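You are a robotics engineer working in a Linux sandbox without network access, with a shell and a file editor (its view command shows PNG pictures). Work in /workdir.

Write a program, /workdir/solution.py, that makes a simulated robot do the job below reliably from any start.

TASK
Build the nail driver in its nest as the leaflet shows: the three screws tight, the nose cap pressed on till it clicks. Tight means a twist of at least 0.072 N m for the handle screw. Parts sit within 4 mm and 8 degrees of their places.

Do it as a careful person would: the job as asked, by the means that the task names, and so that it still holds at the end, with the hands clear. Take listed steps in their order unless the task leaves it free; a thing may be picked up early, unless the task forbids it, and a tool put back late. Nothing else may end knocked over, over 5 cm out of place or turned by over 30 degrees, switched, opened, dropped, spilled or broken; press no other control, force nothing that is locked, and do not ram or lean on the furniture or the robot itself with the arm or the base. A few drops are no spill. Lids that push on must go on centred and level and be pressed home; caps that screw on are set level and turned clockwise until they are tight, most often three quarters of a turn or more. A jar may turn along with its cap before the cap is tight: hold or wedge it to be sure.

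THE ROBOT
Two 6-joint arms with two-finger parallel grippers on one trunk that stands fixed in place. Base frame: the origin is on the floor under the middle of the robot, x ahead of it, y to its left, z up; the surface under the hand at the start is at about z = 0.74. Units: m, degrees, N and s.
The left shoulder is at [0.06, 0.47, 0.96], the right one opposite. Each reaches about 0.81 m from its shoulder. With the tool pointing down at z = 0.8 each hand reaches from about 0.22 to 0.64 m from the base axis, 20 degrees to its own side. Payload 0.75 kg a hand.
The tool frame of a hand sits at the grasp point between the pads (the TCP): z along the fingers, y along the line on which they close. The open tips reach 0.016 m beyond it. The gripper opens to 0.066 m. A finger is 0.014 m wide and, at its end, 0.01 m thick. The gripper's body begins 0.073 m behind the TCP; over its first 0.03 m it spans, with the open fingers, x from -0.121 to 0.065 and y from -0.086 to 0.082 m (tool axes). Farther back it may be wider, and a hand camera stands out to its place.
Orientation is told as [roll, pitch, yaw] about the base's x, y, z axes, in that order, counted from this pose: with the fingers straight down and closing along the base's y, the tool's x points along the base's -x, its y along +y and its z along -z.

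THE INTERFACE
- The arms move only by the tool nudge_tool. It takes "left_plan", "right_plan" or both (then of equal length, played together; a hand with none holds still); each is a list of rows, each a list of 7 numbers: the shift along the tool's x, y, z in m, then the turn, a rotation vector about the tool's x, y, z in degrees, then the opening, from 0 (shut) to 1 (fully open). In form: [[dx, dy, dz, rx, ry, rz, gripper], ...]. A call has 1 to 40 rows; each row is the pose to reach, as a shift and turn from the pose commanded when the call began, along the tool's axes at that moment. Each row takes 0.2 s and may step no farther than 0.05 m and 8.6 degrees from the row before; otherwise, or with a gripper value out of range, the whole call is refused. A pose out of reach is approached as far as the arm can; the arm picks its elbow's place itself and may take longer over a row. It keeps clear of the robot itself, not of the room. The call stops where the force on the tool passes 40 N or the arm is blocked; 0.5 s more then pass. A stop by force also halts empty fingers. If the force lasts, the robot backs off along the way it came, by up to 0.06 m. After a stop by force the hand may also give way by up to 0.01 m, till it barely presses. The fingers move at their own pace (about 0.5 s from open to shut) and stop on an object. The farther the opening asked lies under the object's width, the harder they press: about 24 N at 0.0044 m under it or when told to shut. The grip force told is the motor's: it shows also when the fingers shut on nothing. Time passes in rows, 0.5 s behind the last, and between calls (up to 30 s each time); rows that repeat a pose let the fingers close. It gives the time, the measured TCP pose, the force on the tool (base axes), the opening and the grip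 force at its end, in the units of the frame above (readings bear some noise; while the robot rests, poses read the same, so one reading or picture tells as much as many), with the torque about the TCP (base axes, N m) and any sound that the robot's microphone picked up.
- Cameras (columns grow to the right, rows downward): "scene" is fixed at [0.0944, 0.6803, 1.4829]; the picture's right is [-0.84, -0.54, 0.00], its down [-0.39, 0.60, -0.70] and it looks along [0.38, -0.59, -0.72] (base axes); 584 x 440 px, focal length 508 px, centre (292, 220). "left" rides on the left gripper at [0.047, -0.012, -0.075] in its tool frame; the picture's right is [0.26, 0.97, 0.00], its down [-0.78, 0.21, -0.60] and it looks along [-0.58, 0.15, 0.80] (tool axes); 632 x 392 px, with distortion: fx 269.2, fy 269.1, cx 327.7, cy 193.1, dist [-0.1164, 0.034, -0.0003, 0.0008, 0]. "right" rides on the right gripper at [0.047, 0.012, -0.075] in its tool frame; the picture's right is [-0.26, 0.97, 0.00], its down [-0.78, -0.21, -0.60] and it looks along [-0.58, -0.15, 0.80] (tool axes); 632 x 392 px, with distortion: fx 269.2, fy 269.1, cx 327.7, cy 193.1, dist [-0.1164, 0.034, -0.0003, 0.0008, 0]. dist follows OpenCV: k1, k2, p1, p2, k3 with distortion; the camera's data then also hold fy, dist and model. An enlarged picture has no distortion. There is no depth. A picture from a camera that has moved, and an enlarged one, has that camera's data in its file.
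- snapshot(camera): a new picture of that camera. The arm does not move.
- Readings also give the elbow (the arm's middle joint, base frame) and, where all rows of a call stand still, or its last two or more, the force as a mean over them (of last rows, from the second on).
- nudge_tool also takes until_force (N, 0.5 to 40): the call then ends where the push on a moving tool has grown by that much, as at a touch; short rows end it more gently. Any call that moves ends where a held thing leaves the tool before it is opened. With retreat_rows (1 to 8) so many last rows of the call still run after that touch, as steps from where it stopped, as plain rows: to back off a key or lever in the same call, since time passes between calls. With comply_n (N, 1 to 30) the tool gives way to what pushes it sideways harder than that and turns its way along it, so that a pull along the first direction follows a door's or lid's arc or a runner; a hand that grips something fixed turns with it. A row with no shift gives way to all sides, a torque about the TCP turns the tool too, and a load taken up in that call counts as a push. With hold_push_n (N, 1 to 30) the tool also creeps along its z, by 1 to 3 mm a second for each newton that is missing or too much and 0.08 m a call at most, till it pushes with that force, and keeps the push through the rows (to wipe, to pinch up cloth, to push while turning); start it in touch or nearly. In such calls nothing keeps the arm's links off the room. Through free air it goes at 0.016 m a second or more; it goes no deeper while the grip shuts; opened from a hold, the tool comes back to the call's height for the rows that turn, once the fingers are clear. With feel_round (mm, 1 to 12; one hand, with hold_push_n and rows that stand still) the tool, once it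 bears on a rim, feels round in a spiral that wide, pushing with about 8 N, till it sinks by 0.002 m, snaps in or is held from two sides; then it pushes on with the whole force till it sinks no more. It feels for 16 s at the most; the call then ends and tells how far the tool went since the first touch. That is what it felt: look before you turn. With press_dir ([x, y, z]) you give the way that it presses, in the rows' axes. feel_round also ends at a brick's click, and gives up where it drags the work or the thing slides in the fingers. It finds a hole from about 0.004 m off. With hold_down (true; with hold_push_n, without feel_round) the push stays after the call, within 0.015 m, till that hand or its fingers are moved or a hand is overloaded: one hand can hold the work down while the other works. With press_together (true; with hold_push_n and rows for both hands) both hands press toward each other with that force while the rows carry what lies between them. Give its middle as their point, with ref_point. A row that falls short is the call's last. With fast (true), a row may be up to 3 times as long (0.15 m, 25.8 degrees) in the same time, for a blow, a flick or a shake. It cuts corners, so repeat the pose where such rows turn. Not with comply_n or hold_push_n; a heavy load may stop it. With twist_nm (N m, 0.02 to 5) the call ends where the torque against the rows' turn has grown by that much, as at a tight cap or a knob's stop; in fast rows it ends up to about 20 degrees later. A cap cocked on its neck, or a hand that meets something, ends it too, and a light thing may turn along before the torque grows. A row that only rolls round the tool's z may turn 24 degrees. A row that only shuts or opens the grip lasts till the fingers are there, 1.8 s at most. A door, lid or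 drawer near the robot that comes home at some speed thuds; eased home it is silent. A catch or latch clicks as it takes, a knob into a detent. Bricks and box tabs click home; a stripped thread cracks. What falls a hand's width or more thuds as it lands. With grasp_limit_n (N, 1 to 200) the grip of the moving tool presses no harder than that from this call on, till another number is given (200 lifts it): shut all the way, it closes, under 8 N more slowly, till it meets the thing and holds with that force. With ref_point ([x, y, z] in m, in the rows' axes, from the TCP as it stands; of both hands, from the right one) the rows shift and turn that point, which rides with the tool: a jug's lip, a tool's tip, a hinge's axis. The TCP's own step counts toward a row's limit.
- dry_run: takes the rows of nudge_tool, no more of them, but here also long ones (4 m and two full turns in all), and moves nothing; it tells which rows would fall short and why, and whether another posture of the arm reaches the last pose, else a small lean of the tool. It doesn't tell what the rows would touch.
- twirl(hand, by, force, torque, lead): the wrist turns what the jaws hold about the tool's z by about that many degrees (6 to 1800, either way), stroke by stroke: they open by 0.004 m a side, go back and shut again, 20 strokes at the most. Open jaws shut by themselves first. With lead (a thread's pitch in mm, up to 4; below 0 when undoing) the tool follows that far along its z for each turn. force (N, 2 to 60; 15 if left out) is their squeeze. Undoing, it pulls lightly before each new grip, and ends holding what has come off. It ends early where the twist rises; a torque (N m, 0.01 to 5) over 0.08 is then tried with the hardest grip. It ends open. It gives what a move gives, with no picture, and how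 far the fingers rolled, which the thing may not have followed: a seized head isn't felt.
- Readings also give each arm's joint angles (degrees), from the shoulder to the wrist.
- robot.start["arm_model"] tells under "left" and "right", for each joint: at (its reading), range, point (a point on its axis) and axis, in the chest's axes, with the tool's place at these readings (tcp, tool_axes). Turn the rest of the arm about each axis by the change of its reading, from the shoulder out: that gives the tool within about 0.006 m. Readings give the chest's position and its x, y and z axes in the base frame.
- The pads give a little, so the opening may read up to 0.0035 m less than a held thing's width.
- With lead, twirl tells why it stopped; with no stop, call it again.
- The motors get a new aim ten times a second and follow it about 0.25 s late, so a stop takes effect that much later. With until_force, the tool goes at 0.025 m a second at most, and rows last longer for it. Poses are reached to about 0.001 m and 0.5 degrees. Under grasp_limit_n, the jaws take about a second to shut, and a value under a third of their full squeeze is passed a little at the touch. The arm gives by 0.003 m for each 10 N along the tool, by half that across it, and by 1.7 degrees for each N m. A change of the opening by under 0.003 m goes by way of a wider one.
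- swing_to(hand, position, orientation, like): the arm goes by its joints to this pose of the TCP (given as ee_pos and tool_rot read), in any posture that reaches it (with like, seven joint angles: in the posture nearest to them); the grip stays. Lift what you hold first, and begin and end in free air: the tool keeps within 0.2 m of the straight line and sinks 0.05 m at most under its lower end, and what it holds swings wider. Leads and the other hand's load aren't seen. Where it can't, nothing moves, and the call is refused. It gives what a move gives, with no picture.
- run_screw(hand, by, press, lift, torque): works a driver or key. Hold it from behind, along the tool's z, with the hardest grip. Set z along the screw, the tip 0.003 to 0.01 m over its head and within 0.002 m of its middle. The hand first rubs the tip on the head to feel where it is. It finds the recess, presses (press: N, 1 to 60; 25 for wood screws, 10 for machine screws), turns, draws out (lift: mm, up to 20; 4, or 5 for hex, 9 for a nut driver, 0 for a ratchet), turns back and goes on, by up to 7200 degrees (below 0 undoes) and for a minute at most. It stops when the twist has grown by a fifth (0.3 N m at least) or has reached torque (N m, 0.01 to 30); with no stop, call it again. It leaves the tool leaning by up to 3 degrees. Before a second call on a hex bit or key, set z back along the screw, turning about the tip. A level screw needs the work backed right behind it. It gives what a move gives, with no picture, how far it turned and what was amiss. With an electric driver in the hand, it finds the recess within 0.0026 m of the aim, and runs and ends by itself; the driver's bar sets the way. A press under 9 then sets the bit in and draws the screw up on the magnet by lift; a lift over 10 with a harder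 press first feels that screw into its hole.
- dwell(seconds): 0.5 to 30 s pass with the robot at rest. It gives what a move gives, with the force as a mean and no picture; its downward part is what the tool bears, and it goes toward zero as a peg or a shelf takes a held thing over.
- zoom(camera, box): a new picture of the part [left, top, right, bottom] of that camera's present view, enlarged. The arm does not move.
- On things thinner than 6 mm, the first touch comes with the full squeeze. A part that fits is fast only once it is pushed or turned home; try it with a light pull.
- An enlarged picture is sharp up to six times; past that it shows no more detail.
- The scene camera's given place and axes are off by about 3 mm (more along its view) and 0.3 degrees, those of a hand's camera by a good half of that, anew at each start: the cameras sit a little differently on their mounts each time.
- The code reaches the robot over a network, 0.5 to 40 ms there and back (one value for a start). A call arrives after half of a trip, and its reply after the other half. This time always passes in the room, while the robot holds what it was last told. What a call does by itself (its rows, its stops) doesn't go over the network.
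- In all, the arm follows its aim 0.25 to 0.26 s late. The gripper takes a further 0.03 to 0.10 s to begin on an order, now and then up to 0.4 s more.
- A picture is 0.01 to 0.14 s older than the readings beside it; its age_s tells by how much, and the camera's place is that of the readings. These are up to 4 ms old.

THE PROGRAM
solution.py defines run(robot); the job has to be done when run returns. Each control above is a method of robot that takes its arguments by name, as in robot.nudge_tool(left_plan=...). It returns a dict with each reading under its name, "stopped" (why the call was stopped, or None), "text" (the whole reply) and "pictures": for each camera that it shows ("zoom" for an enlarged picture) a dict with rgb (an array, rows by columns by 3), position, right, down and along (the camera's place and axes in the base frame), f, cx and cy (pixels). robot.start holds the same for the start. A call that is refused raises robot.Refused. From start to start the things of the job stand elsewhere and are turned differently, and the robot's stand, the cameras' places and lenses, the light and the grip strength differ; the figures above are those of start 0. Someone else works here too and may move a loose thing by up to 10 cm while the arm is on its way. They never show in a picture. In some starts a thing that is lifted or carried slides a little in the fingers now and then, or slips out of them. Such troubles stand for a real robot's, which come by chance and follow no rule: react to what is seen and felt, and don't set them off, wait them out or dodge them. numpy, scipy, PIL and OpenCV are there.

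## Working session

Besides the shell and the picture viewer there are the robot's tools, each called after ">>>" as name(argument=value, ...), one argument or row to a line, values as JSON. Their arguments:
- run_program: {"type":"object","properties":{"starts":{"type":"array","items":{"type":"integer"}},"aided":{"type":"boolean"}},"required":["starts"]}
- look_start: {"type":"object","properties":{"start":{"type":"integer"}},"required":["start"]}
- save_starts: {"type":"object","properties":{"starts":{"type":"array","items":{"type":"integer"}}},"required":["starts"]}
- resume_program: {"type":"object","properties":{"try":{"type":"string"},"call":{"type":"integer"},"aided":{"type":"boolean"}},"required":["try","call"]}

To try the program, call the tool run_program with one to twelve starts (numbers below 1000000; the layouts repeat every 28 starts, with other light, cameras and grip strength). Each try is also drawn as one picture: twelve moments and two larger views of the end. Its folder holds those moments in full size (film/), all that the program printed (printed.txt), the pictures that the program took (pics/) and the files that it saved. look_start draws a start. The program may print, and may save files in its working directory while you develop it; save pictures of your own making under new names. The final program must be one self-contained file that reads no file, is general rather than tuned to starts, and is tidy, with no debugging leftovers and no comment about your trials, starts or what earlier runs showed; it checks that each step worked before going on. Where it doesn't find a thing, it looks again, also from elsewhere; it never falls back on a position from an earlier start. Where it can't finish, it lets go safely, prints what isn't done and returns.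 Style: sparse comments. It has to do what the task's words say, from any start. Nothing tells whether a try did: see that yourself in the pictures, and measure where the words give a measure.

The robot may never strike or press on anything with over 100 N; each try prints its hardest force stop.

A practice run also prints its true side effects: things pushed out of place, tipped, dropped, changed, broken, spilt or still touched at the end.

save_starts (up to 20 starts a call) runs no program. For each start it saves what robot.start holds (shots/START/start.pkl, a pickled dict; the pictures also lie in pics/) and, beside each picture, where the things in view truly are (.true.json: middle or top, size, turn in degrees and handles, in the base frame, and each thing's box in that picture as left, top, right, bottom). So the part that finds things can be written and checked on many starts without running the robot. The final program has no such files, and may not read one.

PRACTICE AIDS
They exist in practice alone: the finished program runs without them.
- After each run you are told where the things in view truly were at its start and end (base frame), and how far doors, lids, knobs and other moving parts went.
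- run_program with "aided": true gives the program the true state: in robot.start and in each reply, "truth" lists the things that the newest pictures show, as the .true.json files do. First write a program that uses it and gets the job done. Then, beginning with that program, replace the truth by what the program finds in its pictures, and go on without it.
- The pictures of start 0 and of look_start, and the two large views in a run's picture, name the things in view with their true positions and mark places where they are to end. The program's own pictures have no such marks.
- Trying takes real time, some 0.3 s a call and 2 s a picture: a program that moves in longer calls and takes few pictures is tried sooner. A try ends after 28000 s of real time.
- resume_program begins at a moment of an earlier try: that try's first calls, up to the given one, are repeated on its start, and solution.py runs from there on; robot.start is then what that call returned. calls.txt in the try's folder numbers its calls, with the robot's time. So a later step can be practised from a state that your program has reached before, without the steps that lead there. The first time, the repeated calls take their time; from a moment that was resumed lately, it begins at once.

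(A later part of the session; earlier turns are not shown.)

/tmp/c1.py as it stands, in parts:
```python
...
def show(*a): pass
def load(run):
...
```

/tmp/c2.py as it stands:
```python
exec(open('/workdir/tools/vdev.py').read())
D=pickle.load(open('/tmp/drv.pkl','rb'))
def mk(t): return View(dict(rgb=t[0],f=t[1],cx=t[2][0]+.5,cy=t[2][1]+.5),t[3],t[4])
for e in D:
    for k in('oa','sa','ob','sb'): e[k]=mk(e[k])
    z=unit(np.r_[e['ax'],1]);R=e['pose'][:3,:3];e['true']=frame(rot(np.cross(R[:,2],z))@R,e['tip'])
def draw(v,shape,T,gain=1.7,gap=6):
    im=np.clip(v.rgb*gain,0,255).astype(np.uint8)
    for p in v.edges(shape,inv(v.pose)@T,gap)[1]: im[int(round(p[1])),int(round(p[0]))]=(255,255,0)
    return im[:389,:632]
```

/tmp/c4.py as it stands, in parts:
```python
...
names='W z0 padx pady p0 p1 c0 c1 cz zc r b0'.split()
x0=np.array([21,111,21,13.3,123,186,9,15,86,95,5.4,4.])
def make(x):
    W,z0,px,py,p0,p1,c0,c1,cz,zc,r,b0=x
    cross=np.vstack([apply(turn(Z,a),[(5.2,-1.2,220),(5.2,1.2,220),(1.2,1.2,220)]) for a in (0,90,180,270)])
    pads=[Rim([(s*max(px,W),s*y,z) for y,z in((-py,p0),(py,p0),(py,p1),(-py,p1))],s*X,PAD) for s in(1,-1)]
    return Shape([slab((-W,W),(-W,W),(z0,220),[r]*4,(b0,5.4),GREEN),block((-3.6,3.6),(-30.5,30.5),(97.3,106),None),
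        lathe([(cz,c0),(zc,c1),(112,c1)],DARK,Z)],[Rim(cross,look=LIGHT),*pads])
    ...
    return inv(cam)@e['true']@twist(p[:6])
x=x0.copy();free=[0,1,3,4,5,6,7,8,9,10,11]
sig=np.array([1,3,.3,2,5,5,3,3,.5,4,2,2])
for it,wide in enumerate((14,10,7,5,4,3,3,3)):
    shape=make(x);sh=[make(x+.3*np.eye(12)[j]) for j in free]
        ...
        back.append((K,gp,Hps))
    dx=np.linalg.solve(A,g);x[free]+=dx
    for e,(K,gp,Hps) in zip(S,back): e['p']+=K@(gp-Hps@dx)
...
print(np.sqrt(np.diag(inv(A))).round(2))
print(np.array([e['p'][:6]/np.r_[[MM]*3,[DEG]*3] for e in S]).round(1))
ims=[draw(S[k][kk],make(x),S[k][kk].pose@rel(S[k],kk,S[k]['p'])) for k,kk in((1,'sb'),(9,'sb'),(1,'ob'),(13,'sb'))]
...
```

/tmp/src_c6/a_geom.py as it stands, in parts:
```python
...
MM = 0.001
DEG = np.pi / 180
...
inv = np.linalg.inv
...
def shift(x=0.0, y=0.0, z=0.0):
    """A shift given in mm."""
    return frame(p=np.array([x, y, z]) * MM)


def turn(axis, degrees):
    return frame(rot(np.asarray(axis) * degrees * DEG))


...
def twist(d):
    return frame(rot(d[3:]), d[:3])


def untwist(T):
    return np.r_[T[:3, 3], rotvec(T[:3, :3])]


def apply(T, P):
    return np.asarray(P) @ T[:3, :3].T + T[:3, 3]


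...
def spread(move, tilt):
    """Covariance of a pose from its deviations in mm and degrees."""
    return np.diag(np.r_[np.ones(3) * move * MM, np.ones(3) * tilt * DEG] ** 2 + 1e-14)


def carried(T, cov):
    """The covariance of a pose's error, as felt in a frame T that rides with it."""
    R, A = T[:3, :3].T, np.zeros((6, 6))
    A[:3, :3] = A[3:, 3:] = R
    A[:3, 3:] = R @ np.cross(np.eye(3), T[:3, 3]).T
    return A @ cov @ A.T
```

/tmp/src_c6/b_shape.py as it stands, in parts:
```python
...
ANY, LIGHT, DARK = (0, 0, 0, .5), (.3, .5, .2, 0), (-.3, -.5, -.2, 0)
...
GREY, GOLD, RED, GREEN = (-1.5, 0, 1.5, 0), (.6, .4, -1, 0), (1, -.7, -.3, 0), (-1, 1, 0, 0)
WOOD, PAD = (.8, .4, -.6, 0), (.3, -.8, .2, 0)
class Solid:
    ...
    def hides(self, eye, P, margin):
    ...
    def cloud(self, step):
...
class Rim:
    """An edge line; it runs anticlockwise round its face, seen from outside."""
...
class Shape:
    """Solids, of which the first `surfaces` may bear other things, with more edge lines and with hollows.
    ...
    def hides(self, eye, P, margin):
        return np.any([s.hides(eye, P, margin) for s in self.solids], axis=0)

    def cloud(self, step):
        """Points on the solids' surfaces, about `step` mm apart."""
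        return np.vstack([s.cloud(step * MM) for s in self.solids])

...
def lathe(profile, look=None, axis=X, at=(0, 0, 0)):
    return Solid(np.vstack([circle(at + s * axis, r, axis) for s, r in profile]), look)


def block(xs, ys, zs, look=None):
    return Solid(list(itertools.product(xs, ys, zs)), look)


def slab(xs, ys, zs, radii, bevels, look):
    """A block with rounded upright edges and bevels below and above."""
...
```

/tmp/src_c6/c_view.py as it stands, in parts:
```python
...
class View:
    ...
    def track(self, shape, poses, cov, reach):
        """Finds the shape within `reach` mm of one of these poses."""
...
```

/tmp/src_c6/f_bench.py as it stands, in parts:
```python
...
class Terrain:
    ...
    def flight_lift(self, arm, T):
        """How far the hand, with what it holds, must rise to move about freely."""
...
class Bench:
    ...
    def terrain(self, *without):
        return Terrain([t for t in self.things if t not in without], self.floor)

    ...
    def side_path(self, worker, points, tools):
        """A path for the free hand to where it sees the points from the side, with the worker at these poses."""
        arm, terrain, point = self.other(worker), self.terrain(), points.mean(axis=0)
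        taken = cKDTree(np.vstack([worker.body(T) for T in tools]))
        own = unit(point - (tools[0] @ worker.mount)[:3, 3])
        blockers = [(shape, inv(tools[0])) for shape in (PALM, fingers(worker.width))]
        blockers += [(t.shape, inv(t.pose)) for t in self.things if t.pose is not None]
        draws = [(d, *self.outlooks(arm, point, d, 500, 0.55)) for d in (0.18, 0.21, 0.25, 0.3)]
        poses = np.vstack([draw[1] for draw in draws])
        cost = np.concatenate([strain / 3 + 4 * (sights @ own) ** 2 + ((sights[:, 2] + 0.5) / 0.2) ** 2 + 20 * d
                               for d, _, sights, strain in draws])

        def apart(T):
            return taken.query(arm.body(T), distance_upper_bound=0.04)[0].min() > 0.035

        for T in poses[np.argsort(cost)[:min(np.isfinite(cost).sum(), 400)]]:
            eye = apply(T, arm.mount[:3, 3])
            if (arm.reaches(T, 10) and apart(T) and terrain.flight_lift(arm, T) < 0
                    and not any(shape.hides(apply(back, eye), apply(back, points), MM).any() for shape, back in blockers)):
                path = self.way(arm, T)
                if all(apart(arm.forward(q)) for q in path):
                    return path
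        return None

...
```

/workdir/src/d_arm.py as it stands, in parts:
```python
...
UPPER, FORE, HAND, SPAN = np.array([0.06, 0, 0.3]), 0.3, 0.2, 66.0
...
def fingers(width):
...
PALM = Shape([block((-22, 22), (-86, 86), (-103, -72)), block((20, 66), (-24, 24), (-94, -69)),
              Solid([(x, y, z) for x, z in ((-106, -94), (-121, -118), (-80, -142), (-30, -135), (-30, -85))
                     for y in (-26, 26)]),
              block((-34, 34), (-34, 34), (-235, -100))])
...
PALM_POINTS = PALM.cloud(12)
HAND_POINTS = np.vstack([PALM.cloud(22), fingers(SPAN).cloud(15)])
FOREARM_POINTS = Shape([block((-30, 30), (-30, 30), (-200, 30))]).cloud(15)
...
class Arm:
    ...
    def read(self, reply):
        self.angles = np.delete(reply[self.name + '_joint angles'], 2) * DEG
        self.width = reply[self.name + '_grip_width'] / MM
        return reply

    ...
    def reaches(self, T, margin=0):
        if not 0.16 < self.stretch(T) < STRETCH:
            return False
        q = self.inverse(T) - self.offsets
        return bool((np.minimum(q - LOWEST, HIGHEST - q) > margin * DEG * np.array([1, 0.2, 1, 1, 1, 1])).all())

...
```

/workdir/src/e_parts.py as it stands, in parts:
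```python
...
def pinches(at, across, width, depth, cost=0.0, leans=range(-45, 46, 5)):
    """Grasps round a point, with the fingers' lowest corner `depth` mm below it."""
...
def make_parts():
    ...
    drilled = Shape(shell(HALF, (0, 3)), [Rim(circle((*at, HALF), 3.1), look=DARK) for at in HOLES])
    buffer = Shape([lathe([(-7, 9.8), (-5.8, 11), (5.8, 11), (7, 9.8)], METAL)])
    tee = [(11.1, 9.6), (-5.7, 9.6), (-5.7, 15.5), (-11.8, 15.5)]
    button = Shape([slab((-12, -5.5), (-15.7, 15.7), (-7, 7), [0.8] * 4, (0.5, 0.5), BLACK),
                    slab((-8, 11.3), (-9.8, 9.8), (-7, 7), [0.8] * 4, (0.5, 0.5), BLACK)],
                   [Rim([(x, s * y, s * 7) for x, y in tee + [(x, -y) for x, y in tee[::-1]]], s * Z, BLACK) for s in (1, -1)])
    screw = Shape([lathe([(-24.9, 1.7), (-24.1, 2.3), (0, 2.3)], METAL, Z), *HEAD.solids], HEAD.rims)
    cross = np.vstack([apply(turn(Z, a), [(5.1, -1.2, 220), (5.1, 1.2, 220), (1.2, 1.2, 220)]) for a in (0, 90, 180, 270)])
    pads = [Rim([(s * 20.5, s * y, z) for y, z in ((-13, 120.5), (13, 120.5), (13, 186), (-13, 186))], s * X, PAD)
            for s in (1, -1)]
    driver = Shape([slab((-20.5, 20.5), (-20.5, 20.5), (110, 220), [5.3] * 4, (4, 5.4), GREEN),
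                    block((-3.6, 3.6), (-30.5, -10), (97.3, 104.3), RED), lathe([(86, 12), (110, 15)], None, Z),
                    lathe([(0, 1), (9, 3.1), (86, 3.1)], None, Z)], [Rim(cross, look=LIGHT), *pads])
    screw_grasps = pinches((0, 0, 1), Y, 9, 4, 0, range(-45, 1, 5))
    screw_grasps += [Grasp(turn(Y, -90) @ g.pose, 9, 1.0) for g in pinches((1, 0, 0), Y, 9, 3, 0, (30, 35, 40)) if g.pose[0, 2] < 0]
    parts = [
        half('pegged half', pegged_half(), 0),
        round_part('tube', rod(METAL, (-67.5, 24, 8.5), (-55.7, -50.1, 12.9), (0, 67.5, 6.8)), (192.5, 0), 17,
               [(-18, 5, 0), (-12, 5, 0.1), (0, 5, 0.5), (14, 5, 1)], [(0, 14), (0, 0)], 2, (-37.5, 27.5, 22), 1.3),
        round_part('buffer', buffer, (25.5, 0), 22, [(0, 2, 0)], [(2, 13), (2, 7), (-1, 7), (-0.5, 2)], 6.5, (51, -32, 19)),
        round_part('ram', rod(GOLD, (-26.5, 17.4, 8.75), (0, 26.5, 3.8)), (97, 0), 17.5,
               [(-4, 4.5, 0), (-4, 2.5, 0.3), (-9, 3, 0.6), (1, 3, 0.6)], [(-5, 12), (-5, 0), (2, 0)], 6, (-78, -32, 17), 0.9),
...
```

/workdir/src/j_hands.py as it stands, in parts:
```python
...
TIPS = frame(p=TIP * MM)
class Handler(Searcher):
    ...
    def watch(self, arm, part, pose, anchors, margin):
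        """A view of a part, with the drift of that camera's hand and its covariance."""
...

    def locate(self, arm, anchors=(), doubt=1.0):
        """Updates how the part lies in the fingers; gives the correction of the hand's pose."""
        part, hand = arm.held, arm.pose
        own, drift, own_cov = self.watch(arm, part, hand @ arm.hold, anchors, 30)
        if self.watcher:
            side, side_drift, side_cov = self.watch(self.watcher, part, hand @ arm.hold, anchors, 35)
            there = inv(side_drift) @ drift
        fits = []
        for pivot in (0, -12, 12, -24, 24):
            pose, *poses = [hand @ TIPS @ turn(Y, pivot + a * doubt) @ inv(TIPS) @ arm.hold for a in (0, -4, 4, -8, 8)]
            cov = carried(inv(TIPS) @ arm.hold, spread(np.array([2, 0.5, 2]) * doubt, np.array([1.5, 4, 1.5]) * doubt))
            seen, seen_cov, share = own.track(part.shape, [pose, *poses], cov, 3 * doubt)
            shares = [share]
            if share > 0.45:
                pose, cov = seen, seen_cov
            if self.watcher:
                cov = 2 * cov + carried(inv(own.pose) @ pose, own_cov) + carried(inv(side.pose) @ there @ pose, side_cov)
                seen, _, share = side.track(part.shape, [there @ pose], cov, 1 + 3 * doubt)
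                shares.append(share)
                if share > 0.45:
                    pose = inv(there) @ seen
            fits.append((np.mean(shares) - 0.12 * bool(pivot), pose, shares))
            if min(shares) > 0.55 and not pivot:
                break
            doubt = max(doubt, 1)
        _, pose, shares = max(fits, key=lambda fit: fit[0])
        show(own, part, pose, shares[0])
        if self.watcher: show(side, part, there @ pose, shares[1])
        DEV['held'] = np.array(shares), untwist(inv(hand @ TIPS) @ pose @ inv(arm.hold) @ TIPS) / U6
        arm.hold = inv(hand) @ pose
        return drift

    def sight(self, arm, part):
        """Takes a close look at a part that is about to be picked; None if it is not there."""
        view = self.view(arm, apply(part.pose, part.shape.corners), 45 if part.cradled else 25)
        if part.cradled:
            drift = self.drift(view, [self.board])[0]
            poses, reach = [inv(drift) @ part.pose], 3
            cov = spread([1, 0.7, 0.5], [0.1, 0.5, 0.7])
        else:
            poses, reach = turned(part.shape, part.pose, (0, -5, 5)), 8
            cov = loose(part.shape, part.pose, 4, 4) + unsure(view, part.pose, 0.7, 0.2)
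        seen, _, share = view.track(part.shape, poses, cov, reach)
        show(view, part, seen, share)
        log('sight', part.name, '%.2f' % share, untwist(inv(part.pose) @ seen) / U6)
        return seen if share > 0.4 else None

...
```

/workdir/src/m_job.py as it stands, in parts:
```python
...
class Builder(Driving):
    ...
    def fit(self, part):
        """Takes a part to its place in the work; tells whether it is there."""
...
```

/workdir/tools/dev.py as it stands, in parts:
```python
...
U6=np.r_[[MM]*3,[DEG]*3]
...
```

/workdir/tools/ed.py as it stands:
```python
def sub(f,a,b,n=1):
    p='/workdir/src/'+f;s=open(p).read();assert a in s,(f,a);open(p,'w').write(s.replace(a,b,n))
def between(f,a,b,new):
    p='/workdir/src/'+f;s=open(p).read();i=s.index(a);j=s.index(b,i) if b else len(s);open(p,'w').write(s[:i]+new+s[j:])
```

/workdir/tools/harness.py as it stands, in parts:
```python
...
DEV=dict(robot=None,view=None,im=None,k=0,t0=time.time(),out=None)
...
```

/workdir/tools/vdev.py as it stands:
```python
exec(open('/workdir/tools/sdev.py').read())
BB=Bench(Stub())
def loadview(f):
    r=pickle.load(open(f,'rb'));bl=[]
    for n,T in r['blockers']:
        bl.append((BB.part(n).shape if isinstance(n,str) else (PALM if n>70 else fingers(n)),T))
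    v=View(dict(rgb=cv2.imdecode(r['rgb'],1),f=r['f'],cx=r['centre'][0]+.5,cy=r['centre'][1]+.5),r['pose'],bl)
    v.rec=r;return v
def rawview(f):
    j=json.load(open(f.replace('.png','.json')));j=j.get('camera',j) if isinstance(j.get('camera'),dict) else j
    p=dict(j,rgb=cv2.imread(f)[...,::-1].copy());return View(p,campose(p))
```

View /tmp/m.png

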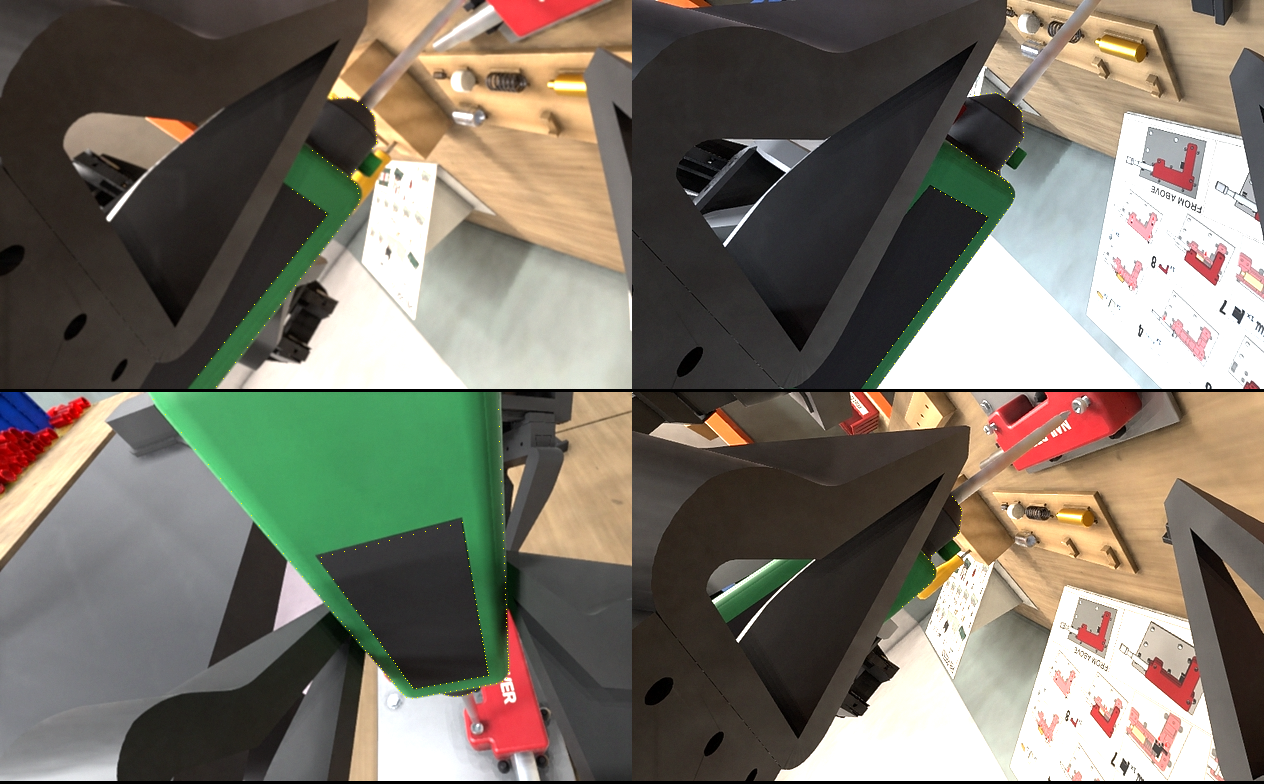

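```bash
cd /workdir; python3 - <<'E'
s=open('/tmp/c4.py').read()
s=s.replace("x0=np.array([21,111,21,13.3,123,186,9,15,86,95,5.4,4.])","x0=np.array([20.7,112,20.8,13,125.7,190.5,7,14.3,86,93.7,5.2,4.])")
s=s.replace("x=x0.copy();free=[0,1,3,4,5,6,7,8,9,10,11]","""x=x0.copy();free=[0,1,2,3,4,5,6,7,8,9,10,11]
for e in S:
    v=e['ob'];P0=inv(e['d'])@e['true'];seen,_,sh=v.track(make(x),[P0],carried(shift(z=-142),spread(2,1.5)),4)
    e['p'][6:12]=untwist(inv(e['d']@v.pose)@e['true']@inv(inv(v.pose)@seen));print('%.2f'%sh,end=' ')
""").replace("max(px,W)","max(px,W-.15)").replace("(14,10,7,5,4,3,3,3)","(10,7,7,6,5,4,4,3,3,3)").replace("if it>1","if it>0")
s=s.replace("    dx=np.linalg.solve(A,g)","    dx=np.linalg.solve(A,g)")
s=s.replace("print(np.array([e['p'][:6]/np.r_[[MM]*3,[DEG]*3] for e in S]).round(1))","Q=np.array([e['p']/np.tile(np.r_[[MM]*3,[DEG]*3],3) for e in S]);print(Q.mean(0).round(1),Q.std(0).round(1),sep='\\n')")
open('/tmp/c4.py','w').write(s)
E
python3 /tmp/c4.py
```

```text
0.85 0.87 0.87 0.87 0.93 0.90 0.88 0.88 0.79 0.78 0.64 0.76 0.78 0.76 0.78 0.75 0.76 0.76 1.00 1.00 0 {'W': 20.7, 'z0': 112.0, 'padx': 20.8, 'pady': 13.0, 'p0': 125.7, 'p1': 190.5, 'c0': 7.0, 'c1': 14.3, 'cz': 86.0, 'zc': 93.7, 'r': 5.2, 'b0': 4.0} [np.float64(0.82), np.float64(0.43)]
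1 {'W': 20.5, 'z0': 112.5, 'padx': 20.9, 'pady': 12.9, 'p0': 126.1, 'p1': 190.4, 'c0': 6.8, 'c1': 14.2, 'cz': 86.1, 'zc': 94.0, 'r': 5.1, 'b0': 4.0} [np.float64(0.88), np.float64(0.94)]
2 {'W': 20.4, 'z0': 112.6, 'padx': 20.9, 'pady': 12.8, 'p0': 126.2, 'p1': 190.3, 'c0': 6.8, 'c1': 14.2, 'cz': 86.2, 'zc': 94.1, 'r': 5.2, 'b0': 4.1} [np.float64(0.89), np.float64(0.92)]
3 {'W': 20.4, 'z0': 112.6, 'padx': 20.9, 'pady': 12.8, 'p0': 126.2, 'p1': 190.2, 'c0': 6.8, 'c1': 14.2, 'cz': 86.2, 'zc': 94.1, 'r': 5.3, 'b0': 4.1} [np.float64(0.9), np.float64(0.92)]
4 {'W': 20.4, 'z0': 112.6, 'padx': 20.9, 'pady': 12.8, 'p0': 126.2, 'p1': 190.1, 'c0': 6.8, 'c1': 14.2, 'cz': 86.2, 'zc': 94.0, 'r': 5.4, 'b0': 4.2} [np.float64(0.91), np.float64(0.92)]
5 {'W': 20.5, 'z0': 112.5, 'padx': 20.9, 'pady': 12.8, 'p0': 126.1, 'p1': 190.0, 'c0': 6.9, 'c1': 14.2, 'cz': 86.1, 'zc': 94.0, 'r': 5.5, 'b0': 4.4} [np.float64(0.91), np.float64(0.92)]
6 {'W': 20.5, 'z0': 112.5, 'padx': 20.9, 'pady': 12.9, 'p0': 126.1, 'p1': 190.0, 'c0': 6.9, 'c1': 14.2, 'cz': 86.1, 'zc': 94.0, 'r': 5.7, 'b0': 4.5} [np.float64(0.91), np.float64(0.92)]
7 {'W': 20.6, 'z0': 112.4, 'padx': 20.9, 'pady': 12.9, 'p0': 126.0, 'p1': 190.0, 'c0': 6.9, 'c1': 14.2, 'cz': 86.0, 'zc': 93.9, 'r': 5.8, 'b0': 4.8} [np.float64(0.92), np.float64(0.92)]
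8 {'W': 20.6, 'z0': 112.3, 'padx': 20.8, 'pady': 12.9, 'p0': 126.0, 'p1': 190.0, 'c0': 6.9, 'c1': 14.2, 'cz': 85.9, 'zc': 93.8, 'r': 5.9, 'b0': 5.0} [np.float64(0.92), np.float64(0.91)]
9 {'W': 20.6, 'z0': 112.3, 'padx': 20.8, 'pady': 12.9, 'p0': 126.0, 'p1': 190.0, 'c0': 6.9, 'c1': 14.2, 'cz': 85.9, 'zc': 93.9, 'r': 6.1, 'b0': 5.2} [np.float64(0.92), np.float64(0.91)]
[0.06 0.14 0.08 0.03 0.12 0.07 0.26 0.11 0.17 0.26 0.21 0.22]
[-0.6  0.2 -0.  -0.1 -0.1  0.1 -0.2  1.3 -0.4  0.3  0.  -0.  -0.6  0.3 -0.4  0.   0.1  0. ]
[0.4 0.4 0.4 0.1 0.2 0.9 0.9 1.2 0.9 0.3 0.2 0.1 0.5 0.4 0.4 0.1 0.1 0.1]
```

```bash
cd /workdir; sed -i 's/x0=np.array(\[20.7,112,20.8,13,125.7,190.5,7,14.3,86,93.7,5.2,4.\])/x0=np.array([21,112,21,13,126,190,7,14.3,86,94,7.2,5.5])/; s/(10,7,7,6,5,4,4,3,3,3)/(10,7,7,6,5,4,4,3,3,3,3,3,3,3)/' /tmp/c4.py; python3 /tmp/c4.py | tail -6
```

```text
11 {'W': 20.7, 'z0': 112.3, 'padx': 20.7, 'pady': 12.9, 'p0': 126.0, 'p1': 190.1, 'c0': 7.0, 'c1': 14.2, 'cz': 86.0, 'zc': 94.0, 'r': 6.3, 'b0': 5.5} [np.float64(0.92), np.float64(0.9)]
12 {'W': 20.7, 'z0': 112.3, 'padx': 20.7, 'pady': 12.9, 'p0': 126.0, 'p1': 190.1, 'c0': 7.0, 'c1': 14.2, 'cz': 86.0, 'zc': 94.0, 'r': 6.4, 'b0': 5.6} [np.float64(0.92), np.float64(0.9)]
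13 {'W': 20.7, 'z0': 112.3, 'padx': 20.7, 'pady': 12.9, 'p0': 126.0, 'p1': 190.1, 'c0': 7.0, 'c1': 14.2, 'cz': 86.0, 'zc': 94.0, 'r': 6.4, 'b0': 5.6} [np.float64(0.92), np.float64(0.9)]
[0.06 0.15 0.08 0.03 0.14 0.1  0.26 0.12 0.17 0.28 0.21 0.23]
[-0.6  0.2 -0.1 -0.1 -0.1  0.2 -0.2  1.3 -0.4  0.3  0.  -0.  -0.6  0.3 -0.4  0.   0.1  0. ]
[0.4 0.4 0.4 0.1 0.2 0.9 0.9 1.2 0.9 0.3 0.2 0.1 0.5 0.4 0.4 0.1 0.1 0.1]
```

```bash
cd /workdir; ls -d runs/0[23]* | tr '\n' ' '; echo; grep -H "LOST\|STOP\|FIND" runs/03[0-4]_*/log.txt runs/029*/log.txt | cut -c1-230 | head -40; grep -H "check " runs/031*/log.txt | sed 's/runs.031_start//; s/.log.txt:[0-9]* [0-9]*s check//' | cut -c1-130 | awk 'NR%2==0' | sort -k2,3 -s | head -90
```

```text
runs/020_start3 runs/021_start3 runs/022_start3 runs/023_start3 runs/024_start3 runs/025_start3 runs/026_start3 runs/027_start3 runs/028_start3 runs/029_start58 runs/030_start58 runs/030_start63 runs/030_start64 runs/030_start66 runs/030_start67 runs/030_start69 runs/030_start71 runs/030_start72 runs/030_start75 runs/030_start77 runs/030_start80 runs/030_start82 runs/031_start58 runs/031_start66 runs/031_start77 runs/032_start58 runs/033_start58 runs/034_start28 runs/034_start31 runs/034_start58 
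runs/031_start58/log.txt:165 246s STOP stopped in row 7 (right hand): the held thing left the tool; the commanded pose is now the measured one right_finger_force: 17.5
runs/031_start58/log.txt:166 246s LOST tube [([0.541, -0.202, 0.762], 90, -17.0)]
runs/031_start58/log.txt:166 246s FIND tube [ 542.61 -188.74  804.36]
runs/031_start58/log.txt:412 617s LOST button [([0.497, 0.248, 0.747], 0, 101.0)]
runs/031_start58/log.txt:412 617s FIND button [545.75 254.05 747.  ]
runs/031_start66/log.txt:147 234s FIND screw [389.13 108.69 754.5 ]
runs/031_start66/log.txt:279 409s LOST screw [([0.387, 0.115, 0.743], 84, -154.0), ([0.401, -0.018, 0.749], 84, 138.0), ([0.334, -0.091, 0.76], 0, 44.0)]
runs/031_start66/log.txt:279 409s FIND screw [ 376.65 -102.6   759.6 ]
runs/031_start66/log.txt:529 814s LOST screw [([0.387, 0.115, 0.743], 84, -154.0), ([0.401, -0.018, 0.749], 84, 138.0), ([0.334, -0.091, 0.76], 0, 44.0)]
runs/031_start66/log.txt:529 814s FIND screw [ 377.18 -103.06  759.6 ]
runs/031_start66/log.txt:554 850s LOST screw [([0.387, 0.115, 0.743], 84, -154.0), ([0.401, -0.018, 0.749], 84, 138.0), ([0.334, -0.091, 0.76], 0, 44.0)]
runs/031_start66/log.txt:554 850s FIND screw [396.84 -88.82 759.6 ]
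runs/031_start66/log.txt:761 1153s LOST screw [([0.387, 0.115, 0.743], 84, -154.0), ([0.401, -0.018, 0.749], 84, 138.0), ([0.334, -0.091, 0.76], 0, 44.0)]
runs/031_start66/log.txt:761 1153s FIND screw [321.62  61.95 759.6 ]
runs/031_start77/log.txt:189 300s FIND buffer [368.15  28.09 757.  ]
runs/034_start28/log.txt:164 338s LOST screw [([0.321, 0.12, 0.76], 0, -27.0), ([0.367, 0.149, 0.754], 0, 133.0), ([0.372, -0.152, 0.754], 0, -112.0)]
runs/034_start28/log.txt:164 338s FIND screw [383.79  29.9  759.55]
runs/034_start28/log.txt:292 556s LOST drilled half [([0.442, 0.317, 0.749], 0, 172.0)]
runs/034_start28/log.txt:292 556s FIND drilled half [525.27 281.26 748.5 ]
runs/034_start31/log.txt:123 269s STOP stopped in row 16 (left hand): the force on the tool passed its limit at 40 N (the readings are from after the stop); the commanded pose is now the measured one elbow: [0.2039, -0.3444, 1.198
58 buffer 0.91 [ 0.07 -0.43 -0.11 -0.21 -0.51  0.04]
58 button 0.55 [-0.98  0.3  -0.5  -0.38 -2.46  0.3 ]
58 button spring 0.78 [ 0.71 -0.13  0.2   0.03  0.65 -0.03]
58 drilled half 0.66 [ 0.46  0.15 -0.22  0.1  -0.43 -0.23]
58 pegged half 0.96 [-0.44 -0.15 -0.39 -0.07 -0.04  0.02]
77 pegged half 0.92 [-0.36 -0.37 -0.23  0.07  0.    0.02]
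58 ram 0.83 [-0.07 -0.81 -0.33  0.68 -2.85  1.05]
58 ram spring 1.00 [ 0.68 -0.45 -0.63 -0.07  0.29  0.08]
58 screw 0.41 [-1.27  1.91  1.48 -0.75 -0.95  0.01]
58 screw 0.70 [-0.85  0.58  5.07 -0.63 -1.19  0.06]
58 screw 0.74 [-0.53 -0.23  4.42  0.95  1.59  0.31]
77 tube 0.46 [-0.48  0.5  -0.59 -0.35  0.24 -0.04]
58 tube 0.47 [-0.81 -2.05  0.26  0.91  1.08  0.68]
```

```bash
cd /workdir; sed -n 1,30p runs/034_start31/log.txt | cut -c1-250; echo; sed -n 4,50p runs/034_start28/log.txt | cut -c1-200; sed -n 120,125p runs/034_start31/calls.txt | cut -c1-200
```

```text
46 70s fingers left [0.63 1.   1.   1.   1.   1.   1.  ] [ 0.31  0.8  -1.53]
46 70s fingers right [1. 1. 1. 1. 1. 1. 1.] [-0.74  0.91 -1.29]
77 165s inspect button [522.  70. 747.] 4 0.76 1.0
85 198s inspect screw [ 630.   -308.    754.45] 4 0.59 1.0
92 211s inspect screw [ 390.   -168.    754.45] 4 0.72 1.0
98 223s inspect screw [ 374.   -294.    754.45] 4 0.64 1.0
98 223s FOUND []
98 223s CHECKPOINT looked
98 223s CHECKPOINT pegged_half
98 223s PLAN pegged half ('left', 0.75, 6, 0.0, array([ 0.26,  0.  , -0.97]), array([ 0.26,  0.  , -0.97]))
102 232s sight pegged half 0.97 [ 0.86  0.35  0.34 -0.01  0.04 -0.13]
106 236s pick miss [-0.39 -0.6   0.19] width 39.4
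108 239s lifted [0.97] [-0.11 -0.17 -0.3  -0.02  0.17 -0.09]
112 254s over right [0.96 0.93] [-0.41  0.    0.44 -0.14 -0.08 -0.14]
119 262s align [0.58 0.05 1.19] [0.96 0.83] [-0.58  0.07  0.76  0.15  0.12 -0.15]
122 266s step 0 [-0.68 -0.88 -7.81] high 7.5 8.1 [0.95 0.93] [ 0.8  -0.02 -0.71 -0.04 -0.45  0.23] T[2, 0, 8] t0 y-90.0
123 269s STOP stopped in row 16 (left hand): the force on the tool passed its limit at 40 N (the readings are from after the stop); the commanded pose is now the measured one elbow: [0.2039, -0.3444, 1.1986]
left joints allow a turn about the tool's z of: [300.0, -40.0]
chest position: [-0.0001, -0.0012, 0.9602]
chest axes: [[1.0, 0.0, 0.0], [0.0, 1.0, 0.0], [0.0, 0.0, 1.0]]
stops so far: 1, the hardest at 40 N
stopped in row 16 (left hand): the force on the tool passed its limit at 40 N (the readings are from after the stop); the commanded pose is now the measured one
126 272s step 1 [ 0.15 -0.26 -5.2 ] high 0.7 8.9 [0.93 0.91] [ 0.2   0.04 -0.47  0.04  3.51 -0.06] T[1, -1, 6] t3 y-90.0
129 281s step 2 [ 0.06 -0.13 -0.89] high 0.6 1.3 [0.94 0.9 ] [-0.18 -0.06  0.4  -0.17 -0.46 -0.07] T[1, -1, 1] t0 y-90.0
137 291s align [-0.67  0.37 -0.26] [0.96 0.94] [ 0.15  0.04 -0.23  0.04  0.02  0.03]
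140 295s step 0 [ 0.38 -0.75  0.34] high -0.5 -0.2 [0.95 0.89] [-0.17  0.03 -0.04  0.08 -0.08 -0.04] T[1, 0, 0] t0 y-90.0
144 299s check pegged half 0.97 [-0.4   0.48  0.23  0.24 -0.05  0.11] T[1, 0, 0] t0 y-90.0
145 300s check pegged half 0.92 [-0.43  0.38 -0.49 -0.11  0.01  0.08] T[1, 0, 0] t0 y-90.0
146 303s TRUTH pegged half True T[1, 0, 0] t0 y-90.0
146 303s CHECKPOINT tube

84 194s inspect screw [282.   106.   754.45] 4 0.75 1.0
91 206s inspect screw [ 372.   -152.    754.45] 4 0.54 False
98 219s inspect screw [320.   118.   759.55] 4 0.47 False
105 232s inspect screw [432.   -74.   748.64] 4 0.42 False
113 251s inspect screw [392.    34.   748.64] 4 0.56 1.0
119 260s inspect screw [332.    70.   759.55] 4 0.31 False
126 276s inspect screw [404.   -36.   748.64] 4 0.18 False
132 287s inspect screw [432.   -34.   759.55] 4 0.39 False
132 287s FOUND ['screw']
132 287s CHECKPOINT looked
132 288s ASIDE screw 0.3 ('left', array([-36.41, -44.67,   8.45]))
135 294s sight screw 0.70 [ 0.2  -0.37  0.1  -0.02 -0.03 -4.87]
138 298s pick miss [-0.24  0.54 -0.69] width 7.8
143 310s set down [0.87 0.63] [ 1.65 -0.72 -1.35 -0.87  0.59  0.01]
147 316s set down [-0.33  0.91 -1.03]
151 322s TRUTH [([0.321, 0.12, 0.76], 0, -27.0), ([0.367, 0.149, 0.754], 0, 133.0), ([0.372, -0.152, 0.754], 0, -112.0)]
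157 329s inspect screw [366.26 150.51 754.45] 4 0.71 1.0
157 330s ASIDE screw 0.3 ('left', array([123.08, -81.94,  14.45]))
159 334s sight screw 0.41 [-4.31 -2.34 -0.06  0.    0.03  5.36]
162 337s pick miss [-0.16 -0.07 -0.13] width 0.0
164 338s LOST screw [([0.321, 0.12, 0.76], 0, -27.0), ([0.367, 0.149, 0.754], 0, 133.0), ([0.372, -0.152, 0.754], 0, -112.0)]
164 338s FIND screw [383.79  29.9  759.55]
181 362s inspect screw [ 372.   -152.    754.45] 4 0.60 1.0
189 383s inspect screw [318.   118.   759.55] 4 0.69 1.0
189 384s ASIDE screw 0.4 ('left', array([123.03, -79.91,  14.45]))
191 388s sight screw 0.60 [0.84 0.53 0.01 0.02 0.02 0.24]
195 392s pick miss [ 0.51 -0.95 -0.4 ] width 7.7
200 408s set down [0.7  0.71] [-0.54  0.04 -2.46  1.08 -0.42 -0.12]
202 411s set down [-0.54  1.32 -1.55]
206 417s TRUTH [([0.331, -0.009, 0.76], 0, 22.0), ([0.367, 0.149, 0.754], 0, 133.0), ([0.372, -0.152, 0.754], 0, -112.0)]
212 429s inspect screw [332.04  -9.48 760.45] 4 0.71 1.0
212 429s CHECKPOINT pegged_half
212 429s PLAN pegged half ('left', 0.0, 6, 0.0, array([ 0.,  0., -1.]), array([ 0.,  0., -1.]))
214 433s sight pegged half 0.89 [-0.14 -0.5   0.24 -0.04  0.05  0.02]
218 437s pick miss [ 0.19 -0.39 -0.72] width 39.6
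220 440s lifted [0.83] [-0.2   0.01 -0.36  0.19  0.   -0.03]
224 452s over right [0.92 0.92] [-0.14 -0.31 -0.07 -0.09 -0.18 -0.07]
231 460s align [ 1.1  -0.15  1.71] [0.91 0.89] [0.01 0.24 0.42 0.02 0.07 0.02]
236 467s align [ 0.46 -0.06 -0.62] [0.91 0.9 ] [ 0.08  0.14 -0.18  0.03  0.02 -0.04]
239 471s step 0 [ 0.5   0.36 -0.12] high -0.1 0.5 [0.88 0.87] [-0.06 -0.06  0.17 -0.07  0.02  0.05] T[0, 0, 0] t0 y-90.0
243 475s check pegged half 0.91 [-0.91  0.    0.87  0.13  0.2   0.05] T[0, 0, 0] t0 y-90.0
244 476s check pegged half 0.89 [-0.58 -0.14 -0.28 -0.04 -0.04  0.09] T[0, 0, 0] t0 y-90.0
245 478s TRUTH pegged half True T[0, 0, 0] t0 y-90.0
245 478s CHECKPOINT tube
245 478s PLAN tube ('right', 0.85, 6, 0.0, array([ 0.16,  0.34, -0.93]), array([ 0.17,  0.  , -0.98]))
248 485s sight tube 0.61 [ 1.38  1.36 -0.38  0.08 -0.32  0.16]
259 499s pick miss [-0.4  -0.09 -0.39] width 16.9
120 315.5 s nudge_tool
121 315.5 s zoom
122 315.6 s zoom
123 319.7 s nudge_tool
124 320.4 s swing_to
125 320.5 s zoom
```

```bash
cd /workdir; cp -r src /tmp/src_c7; cat tools/ed.py
cat > /tmp/e1.py <<'E'
exec(open('/workdir/tools/ed.py').read())
between('e_parts.py',"    pads = [Rim(","    screw_grasps = pinches((0, 0, 1)",'''    pads = [Rim([(s * 20.7, s * y, z) for y, z in ((-12.9, 126), (12.9, 126), (12.9, 190), (-12.9, 190))], s * X, PAD)
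            for s in (1, -1)]
    driver = Shape([slab((-20.7, 20.7), (-20.7, 20.7), (112.3, 220), [6.4] * 4, (5.6, 5.6), GREEN),
                    block((-3.6, 3.6), (-30.5, -10), (98.5, 105.5), RED), block((-3.6, 3.6), (10, 21), (98.5, 105.5)),
                    lathe([(86, 7), (94, 14.2), (112.3, 14.2)], DARK, Z), lathe([(0, 1), (7, 3), (86, 3.4)], None, Z)],
                   [Rim(cross, look=LIGHT), *pads])
''')
between('j_hands.py',"    def locate(","    def sight(",'''    def locate(self, arm, anchors=(), doubt=1.0):
        """Updates how the part lies in the fingers; gives the correction of the hand's pose."""
        part, hand = arm.held, arm.pose
        own, drift, own_cov = self.watch(arm, part, hand @ arm.hold, anchors, 30)
        if self.watcher:
            side, side_drift, side_cov = self.watch(self.watcher, part, hand @ arm.hold, anchors, 35)
            there = inv(side_drift) @ drift
        fits = []
        for pivot in (0, -12, 12, -24, 24):
            pose, *poses = [hand @ TIPS @ turn(Y, pivot + a * doubt) @ inv(TIPS) @ arm.hold for a in (0, -4, 4, -8, 8)]
            cov = carried(inv(TIPS) @ arm.hold, spread(np.array([2, 0.5, 2]) * doubt, np.array([1.5, 4, 1.5]) * doubt))
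            seen, seen_cov, share = own.track(part.shape, [pose, *poses], cov, 3 * doubt)
            shares = [share]
            if share > 0.45:
                pose, cov = seen, 2 * seen_cov
            true = drift @ pose
            if self.watcher:
                both = cov + carried(inv(own.pose) @ pose, own_cov)
                total = both + carried(inv(side.pose) @ there @ pose, side_cov)
                seen, _, share = side.track(part.shape, [there @ pose], total, 1 + 3 * doubt)
                shares.append(share)
                if share > 0.45:
                    pull = np.linalg.solve(total, untwist(inv(there @ pose) @ seen))
                    pose, true = pose @ twist(cov @ pull), true @ twist(both @ pull)
            fits.append((np.mean(shares) - 0.12 * bool(pivot), pose, true, shares))
            if min(shares) > 0.55 and not pivot:
                break
            doubt = max(doubt, 1)
        _, pose, true, shares = max(fits, key=lambda fit: fit[0])
        show(own, part, pose, shares[0])
        if self.watcher: show(side, part, inv(side_drift) @ true, shares[1])
        DEV['held'] = np.array(shares), untwist(inv(hand @ TIPS) @ pose @ inv(arm.hold) @ TIPS) / U6
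        arm.hold = inv(hand) @ pose
        return true @ inv(pose)

''')
sub('f_bench.py',"""            eye = apply(T, arm.mount[:3, 3])
            if (arm.reaches(T, 10) and apart(T) and terrain.flight_lift(arm, T) < 0
                    and not any(shape.hides(apply(back, eye), apply(back, points), MM).any() for shape, back in blockers)):
""","""            if arm.reaches(T, 10) and in_sight(T) and apart(T) and terrain.flight_lift(arm, T) < 0:
""")
sub('f_bench.py',"""        for T in poses[np.argsort(cost)[:min(""","""        def in_sight(T):
            eye = apply(T, arm.mount[:3, 3])
            return not (OPEN.hides(arm.mount[:3, 3], apply(inv(T), points), 6 * MM).any()
                        or any(shape.hides(apply(back, eye), apply(back, points), MM).any() for shape, back in blockers))

        for T in poses[np.argsort(cost)[:min(""")
sub('d_arm.py',"HAND_POINTS = np.vstack([PALM.cloud(22), fingers(SPAN).cloud(15)])","OPEN = fingers(SPAN)\nHAND_POINTS = np.vstack([PALM.cloud(22), OPEN.cloud(15)])")
E
python3 /tmp/e1.py; sed -n 1,12p tools/sdev.py tools/dev.py | cut -c1-200
```

```text
def sub(f,a,b,n=1):
    p='/workdir/src/'+f;s=open(p).read();assert a in s,(f,a);open(p,'w').write(s.replace(a,b,n))
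def between(f,a,b,new):
    p='/workdir/src/'+f;s=open(p).read();i=s.index(a);j=s.index(b,i) if b else len(s);open(p,'w').write(s[:i]+new+s[j:])
exec(open('/workdir/tools/dev.py').read())
class Stub:
    def __init__(s): s.start=pickle.load(open('/workdir/shots/0/start.pkl','rb'))
LOGS={int(f.split('start')[1].split('/')[0]):f for f in sorted(glob.glob('/workdir/runs/01[34]_start*/log.pkl'))}
def load(s):
    log=pickle.load(open(LOGS[s],'rb'));B=Bench(Stub());T={}
    for l in log:
        a=getattr(B,l['arm']);a.mount=l['mount'];p=l['pic']
        if p['rgb'].ndim<3: p['rgb']=cv2.imdecode(p['rgb'],1)
        B.shots.append(Shot(a,l['angles'],l['width'],p))
        for t in l['truth']:
            L=T.setdefault(t['name'],[])
```

```bash
cd /workdir; cat > /tmp/c5.py <<'E'
src=open('/tmp/c1.py').read().split("if __name__")[0];exec(src)
DEV={};U6=np.r_[[MM]*3,[DEG]*3]
class A: pass
for s in (58,31,28):
    run='runs/034_start%d'%s;D=load(run);H=BB;st=pickle.load(open(run+'/state_driver.pkl','rb'));mount=st['arms'][1]['mount']
    arm=A();arm.held=H.driver;H.watcher=W=A()
    e=D[0];arm.hold=mount@inv(e['ob'].pose)@e['ob'].rec['fits'][-1][1]@shift(z=-3);E=[]
    for e in D:
        arm.pose=e['ob'].pose@inv(mount)
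        H.watch=lambda a,*k:(e['ob'],e['d'],e['oc']) if a is arm else (e['sb'],e['sd'],e['sc'])
        d=H.locate(arm,[1],1);T=d@arm.pose@arm.hold
        E.append(np.r_[(T[:3,3]-e['tip'])/MM,(T[:2,2]-e['ax'])*57,DEV['held'][0]])
    E=np.array(E);print(s,len(E),'mean',E.mean(0).round(2),'\n   std',E.std(0).round(2),'\n   max',abs(E).max(0).round(1),'min',E[:,5:].min(0).round(2))
E
time python3 /tmp/c5.py
```

```text
58 24 mean [ 0.08  0.37  0.13  0.07 -0.16  0.92  0.93] 
   std [0.52 0.45 0.33 0.23 0.23 0.01 0.02] 
   max [1.2 1.2 0.8 0.5 0.7 0.9 1. ] min [0.88 0.91]
31 24 mean [ 0.31  0.5  -1.12 -0.08  0.68  0.82  0.87] 
   std [1.16 1.66 0.55 0.65 0.86 0.15 0.04] 
   max [3.4 4.9 1.9 2.  3.4 0.9 1. ] min [0.42 0.81]
28 24 mean [ 0.55  1.15 -0.69  0.3   0.68  0.92  0.72] 
   std [0.53 0.81 1.02 0.23 0.31 0.04 0.15] 
   max [1.5 2.8 2.4 0.8 1.3 1.  0.9] min [0.85 0.42]
real	1m11.921s
user	0m45.933s
sys	0m24.424s
```

```bash
cd /workdir; sed -i 's/for s in (58,31,28):/for s in (31,):/; s/        E.append(np.r_\[\(.*\)\])$/        E.append(np.r_[\1]);print(e["n"],E[-1].round(1),DEV["held"][1].round(1),untwist(arm.hold@shift(z=142))[:3].round(4)*1000)/' /tmp/c5.py; python3 /tmp/c5.py | head -16; grep -n "aim\|STOP\|press" runs/034_start31/log.txt | sed -n 2,14p | cut -c1-180
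```

```text
374 [ 0.1 -0.4 -0.5 -0.3  0.3  0.4  1. ] [-2.2  0.   0.7 -0.2 -0.5 -0.3] [-1.8 -3.7 15. ]
387 [ 1.7 -2.9 -0.8 -2.   2.4  0.4  1. ] [ 2.2  0.3 -0.9 -1.  -1.1 -0. ] [ 0.5 -3.4 14.1]
400 [ 3.3 -4.9 -1.6 -1.6  3.4  0.5  0.9] [-0.2  1.9  3.4  2.1 -1.7 -0.9] [ 0.3 -1.4 17.3]
411 [ 3.4 -2.4 -0.8 -1.3  2.4  0.7  0.8] [-0.2  0.8 -0.7  0.3  1.1  0.7] [ 0.1 -0.6 16.7]
423 [ 0.4  1.  -1.9  0.1  1.4  0.8  0.8] [ 0.1  0.4 -0.6  0.3  0.8  1.3] [ 0.2 -0.2 16.1]
436 [-0.7  0.3 -0.6  0.5  0.7  0.9  0.9] [ 0.2  0.1 -0.3  0.   0.1  0.3] [ 0.4 -0.2 15.8]
447 [-0.3  2.4 -1.3 -0.3 -0.1  0.9  0.8] [-0.  -0.   0.1 -0.  -0.  -0. ] [ 0.4 -0.2 15.8]
458 [-0.4  1.5 -1.1  0.3  0.9  0.9  0.8] [ 0.2  0.2 -0.2 -0.4  0.1  0.1] [ 0.6  0.  15.7]
470 [-1.   2.5 -1.  -0.2  0.7  0.9  0.8] [-0.  -0.1  0.1  0.2 -0.   0. ] [ 0.5 -0.1 15.8]
479 [-1.4  2.1 -1.1  0.2  1.1  0.9  0.9] [-0.  -0.   0.   0.  -0.  -0.1] [ 0.5 -0.1 15.8]
495 [ 0.   1.  -1.7 -0.1  0.1  0.8  0.8] [ 0.1  0.1  0.1 -0.3  1.4  0.3] [ 0.6 -0.1 15.9]
508 [ 0.6  0.8 -1.9 -0.1  0.4  0.9  0.8] [ 0.5  0.1 -0.4 -0.1 -0.1  0. ] [ 1.   0.  15.5]
519 [-0.2  1.  -1.3  0.4  0.1  0.9  0.8] [-0.   0.   0.1  0.   0.  -0.1] [ 1.   0.  15.6]
528 [-0.1  0.4 -0.8  0.4  0.5  0.9  0.9] [-0.1 -0.1  0.   0.1 -0.1  0. ] [ 1.  -0.  15.6]
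538 [-0.1  0.5 -1.7  0.5  0.5  0.9  0.9] [ 0.1 -0.   0.   0.1  0.1 -0.1] [ 1.  -0.  15.7]
549 [ 0.6  1.  -1.   0.5  0.4  0.9  0.9] [-0.1  0.   0.   0.  -0.1  0. ] [ 1.  -0.  15.7]
105:374 754s aim left [0.87 0.81] [-1.09 -3.68 -1.08 -0.77  0.38 -0.93] [ 0.16 -0.73 14.89] B[ 1. -3.] z13 sz4 ax[0.0, 0.02] turn -0 yaw 54
108:387 777s aim left [0.13 0.81] [-0.66  1.16  0.74 -0.79 -0.36  1.09] [ 0.01  1.9  14.99] B[1. 1.] z14 sz4 ax[0.02, -0.01] turn -144 yaw -88
110:400 803s aim left [0.32 0.83] [ 0.29 -0.53 -1.26 -0.53  0.06 -0.07] [-0.65 -0.18 16.24] B[0. 0.] z15 sz4 ax[0.02, -0.02] turn -262 yaw 158
112:411 819s aim left [0.14 0.89] [ 1.5   0.69 -0.45 -0.13  0.29  0.95] [ 1.42  4.14 21.22] B[2. 3.] z17 sz4 ax[0.0, -0.02] turn -262 yaw 158
114:423 847s aim left [0.24 0.9 ] [-0.17 -0.91 -0.81 -0.04 -0.19 -0.29] [-0.93  0.57 19.7 ] B[ 0. -1.] z16 sz4 ax[0.01, -0.02] turn -312 yaw 129
116:436 877s aim left [0.54 0.83] [-1.9  -0.07  3.27  3.38 -2.12 -2.65] [ 5.51 -5.67 15.18] B[ 5. -3.] z13 sz4 ax[-0.01, -0.01] turn -346 yaw 117
118:447 892s aim left [0.22 0.84] [-1.2  -0.43 -0.29 -0.85 -0.59  0.37] [ 3.35 -2.06 17.1 ] B[3. 1.] z16 sz4 ax[0.01, -0.03] turn -432 yaw 51
120:458 907s aim left [0.14 0.83] [ 0.9   0.52 -1.41 -1.69  1.42  0.56] [ 3.07  4.77 13.24] B[2. 6.] z12 sz4 ax[0.01, -0.04] turn -432 yaw 50
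122:470 923s aim left [0.17 0.81] [-0.86  0.68  0.45 -0.67 -0.7   0.69] [ 0.94  1.94 20.35] B[0. 4.] z19 sz4 ax[0.02, -0.03] turn -432 yaw 50
124:479 935s aim left [0.52 0.7 ] [ 1.39 -2.66  2.2   0.6  -0.86 -1.95] [ 2.64  2.23 18.16] B[1. 4.] z17 sz4 ax[0.02, -0.05] turn -432 yaw 50
126:487 955s press 6 [0.54 0.57 4.47] B[-5.  6.] z1 sz4 ax[0.05, -0.07] turn -1070 yaw 55
127:489 971s press 7 [-5.82  0.58  5.6 ] B[3. 8.] z0 sz4 ax[0.03, -0.09] turn -5234 yaw 62
128:495 979s aim left [0.11 0.64] [ 1.42  1.92  0.66 -0.78  0.54  1.3 ] [4.81 3.95 9.44] B[2. 8.] z9 sz4 ax[0.03, -0.09] turn -5239 yaw 63
```

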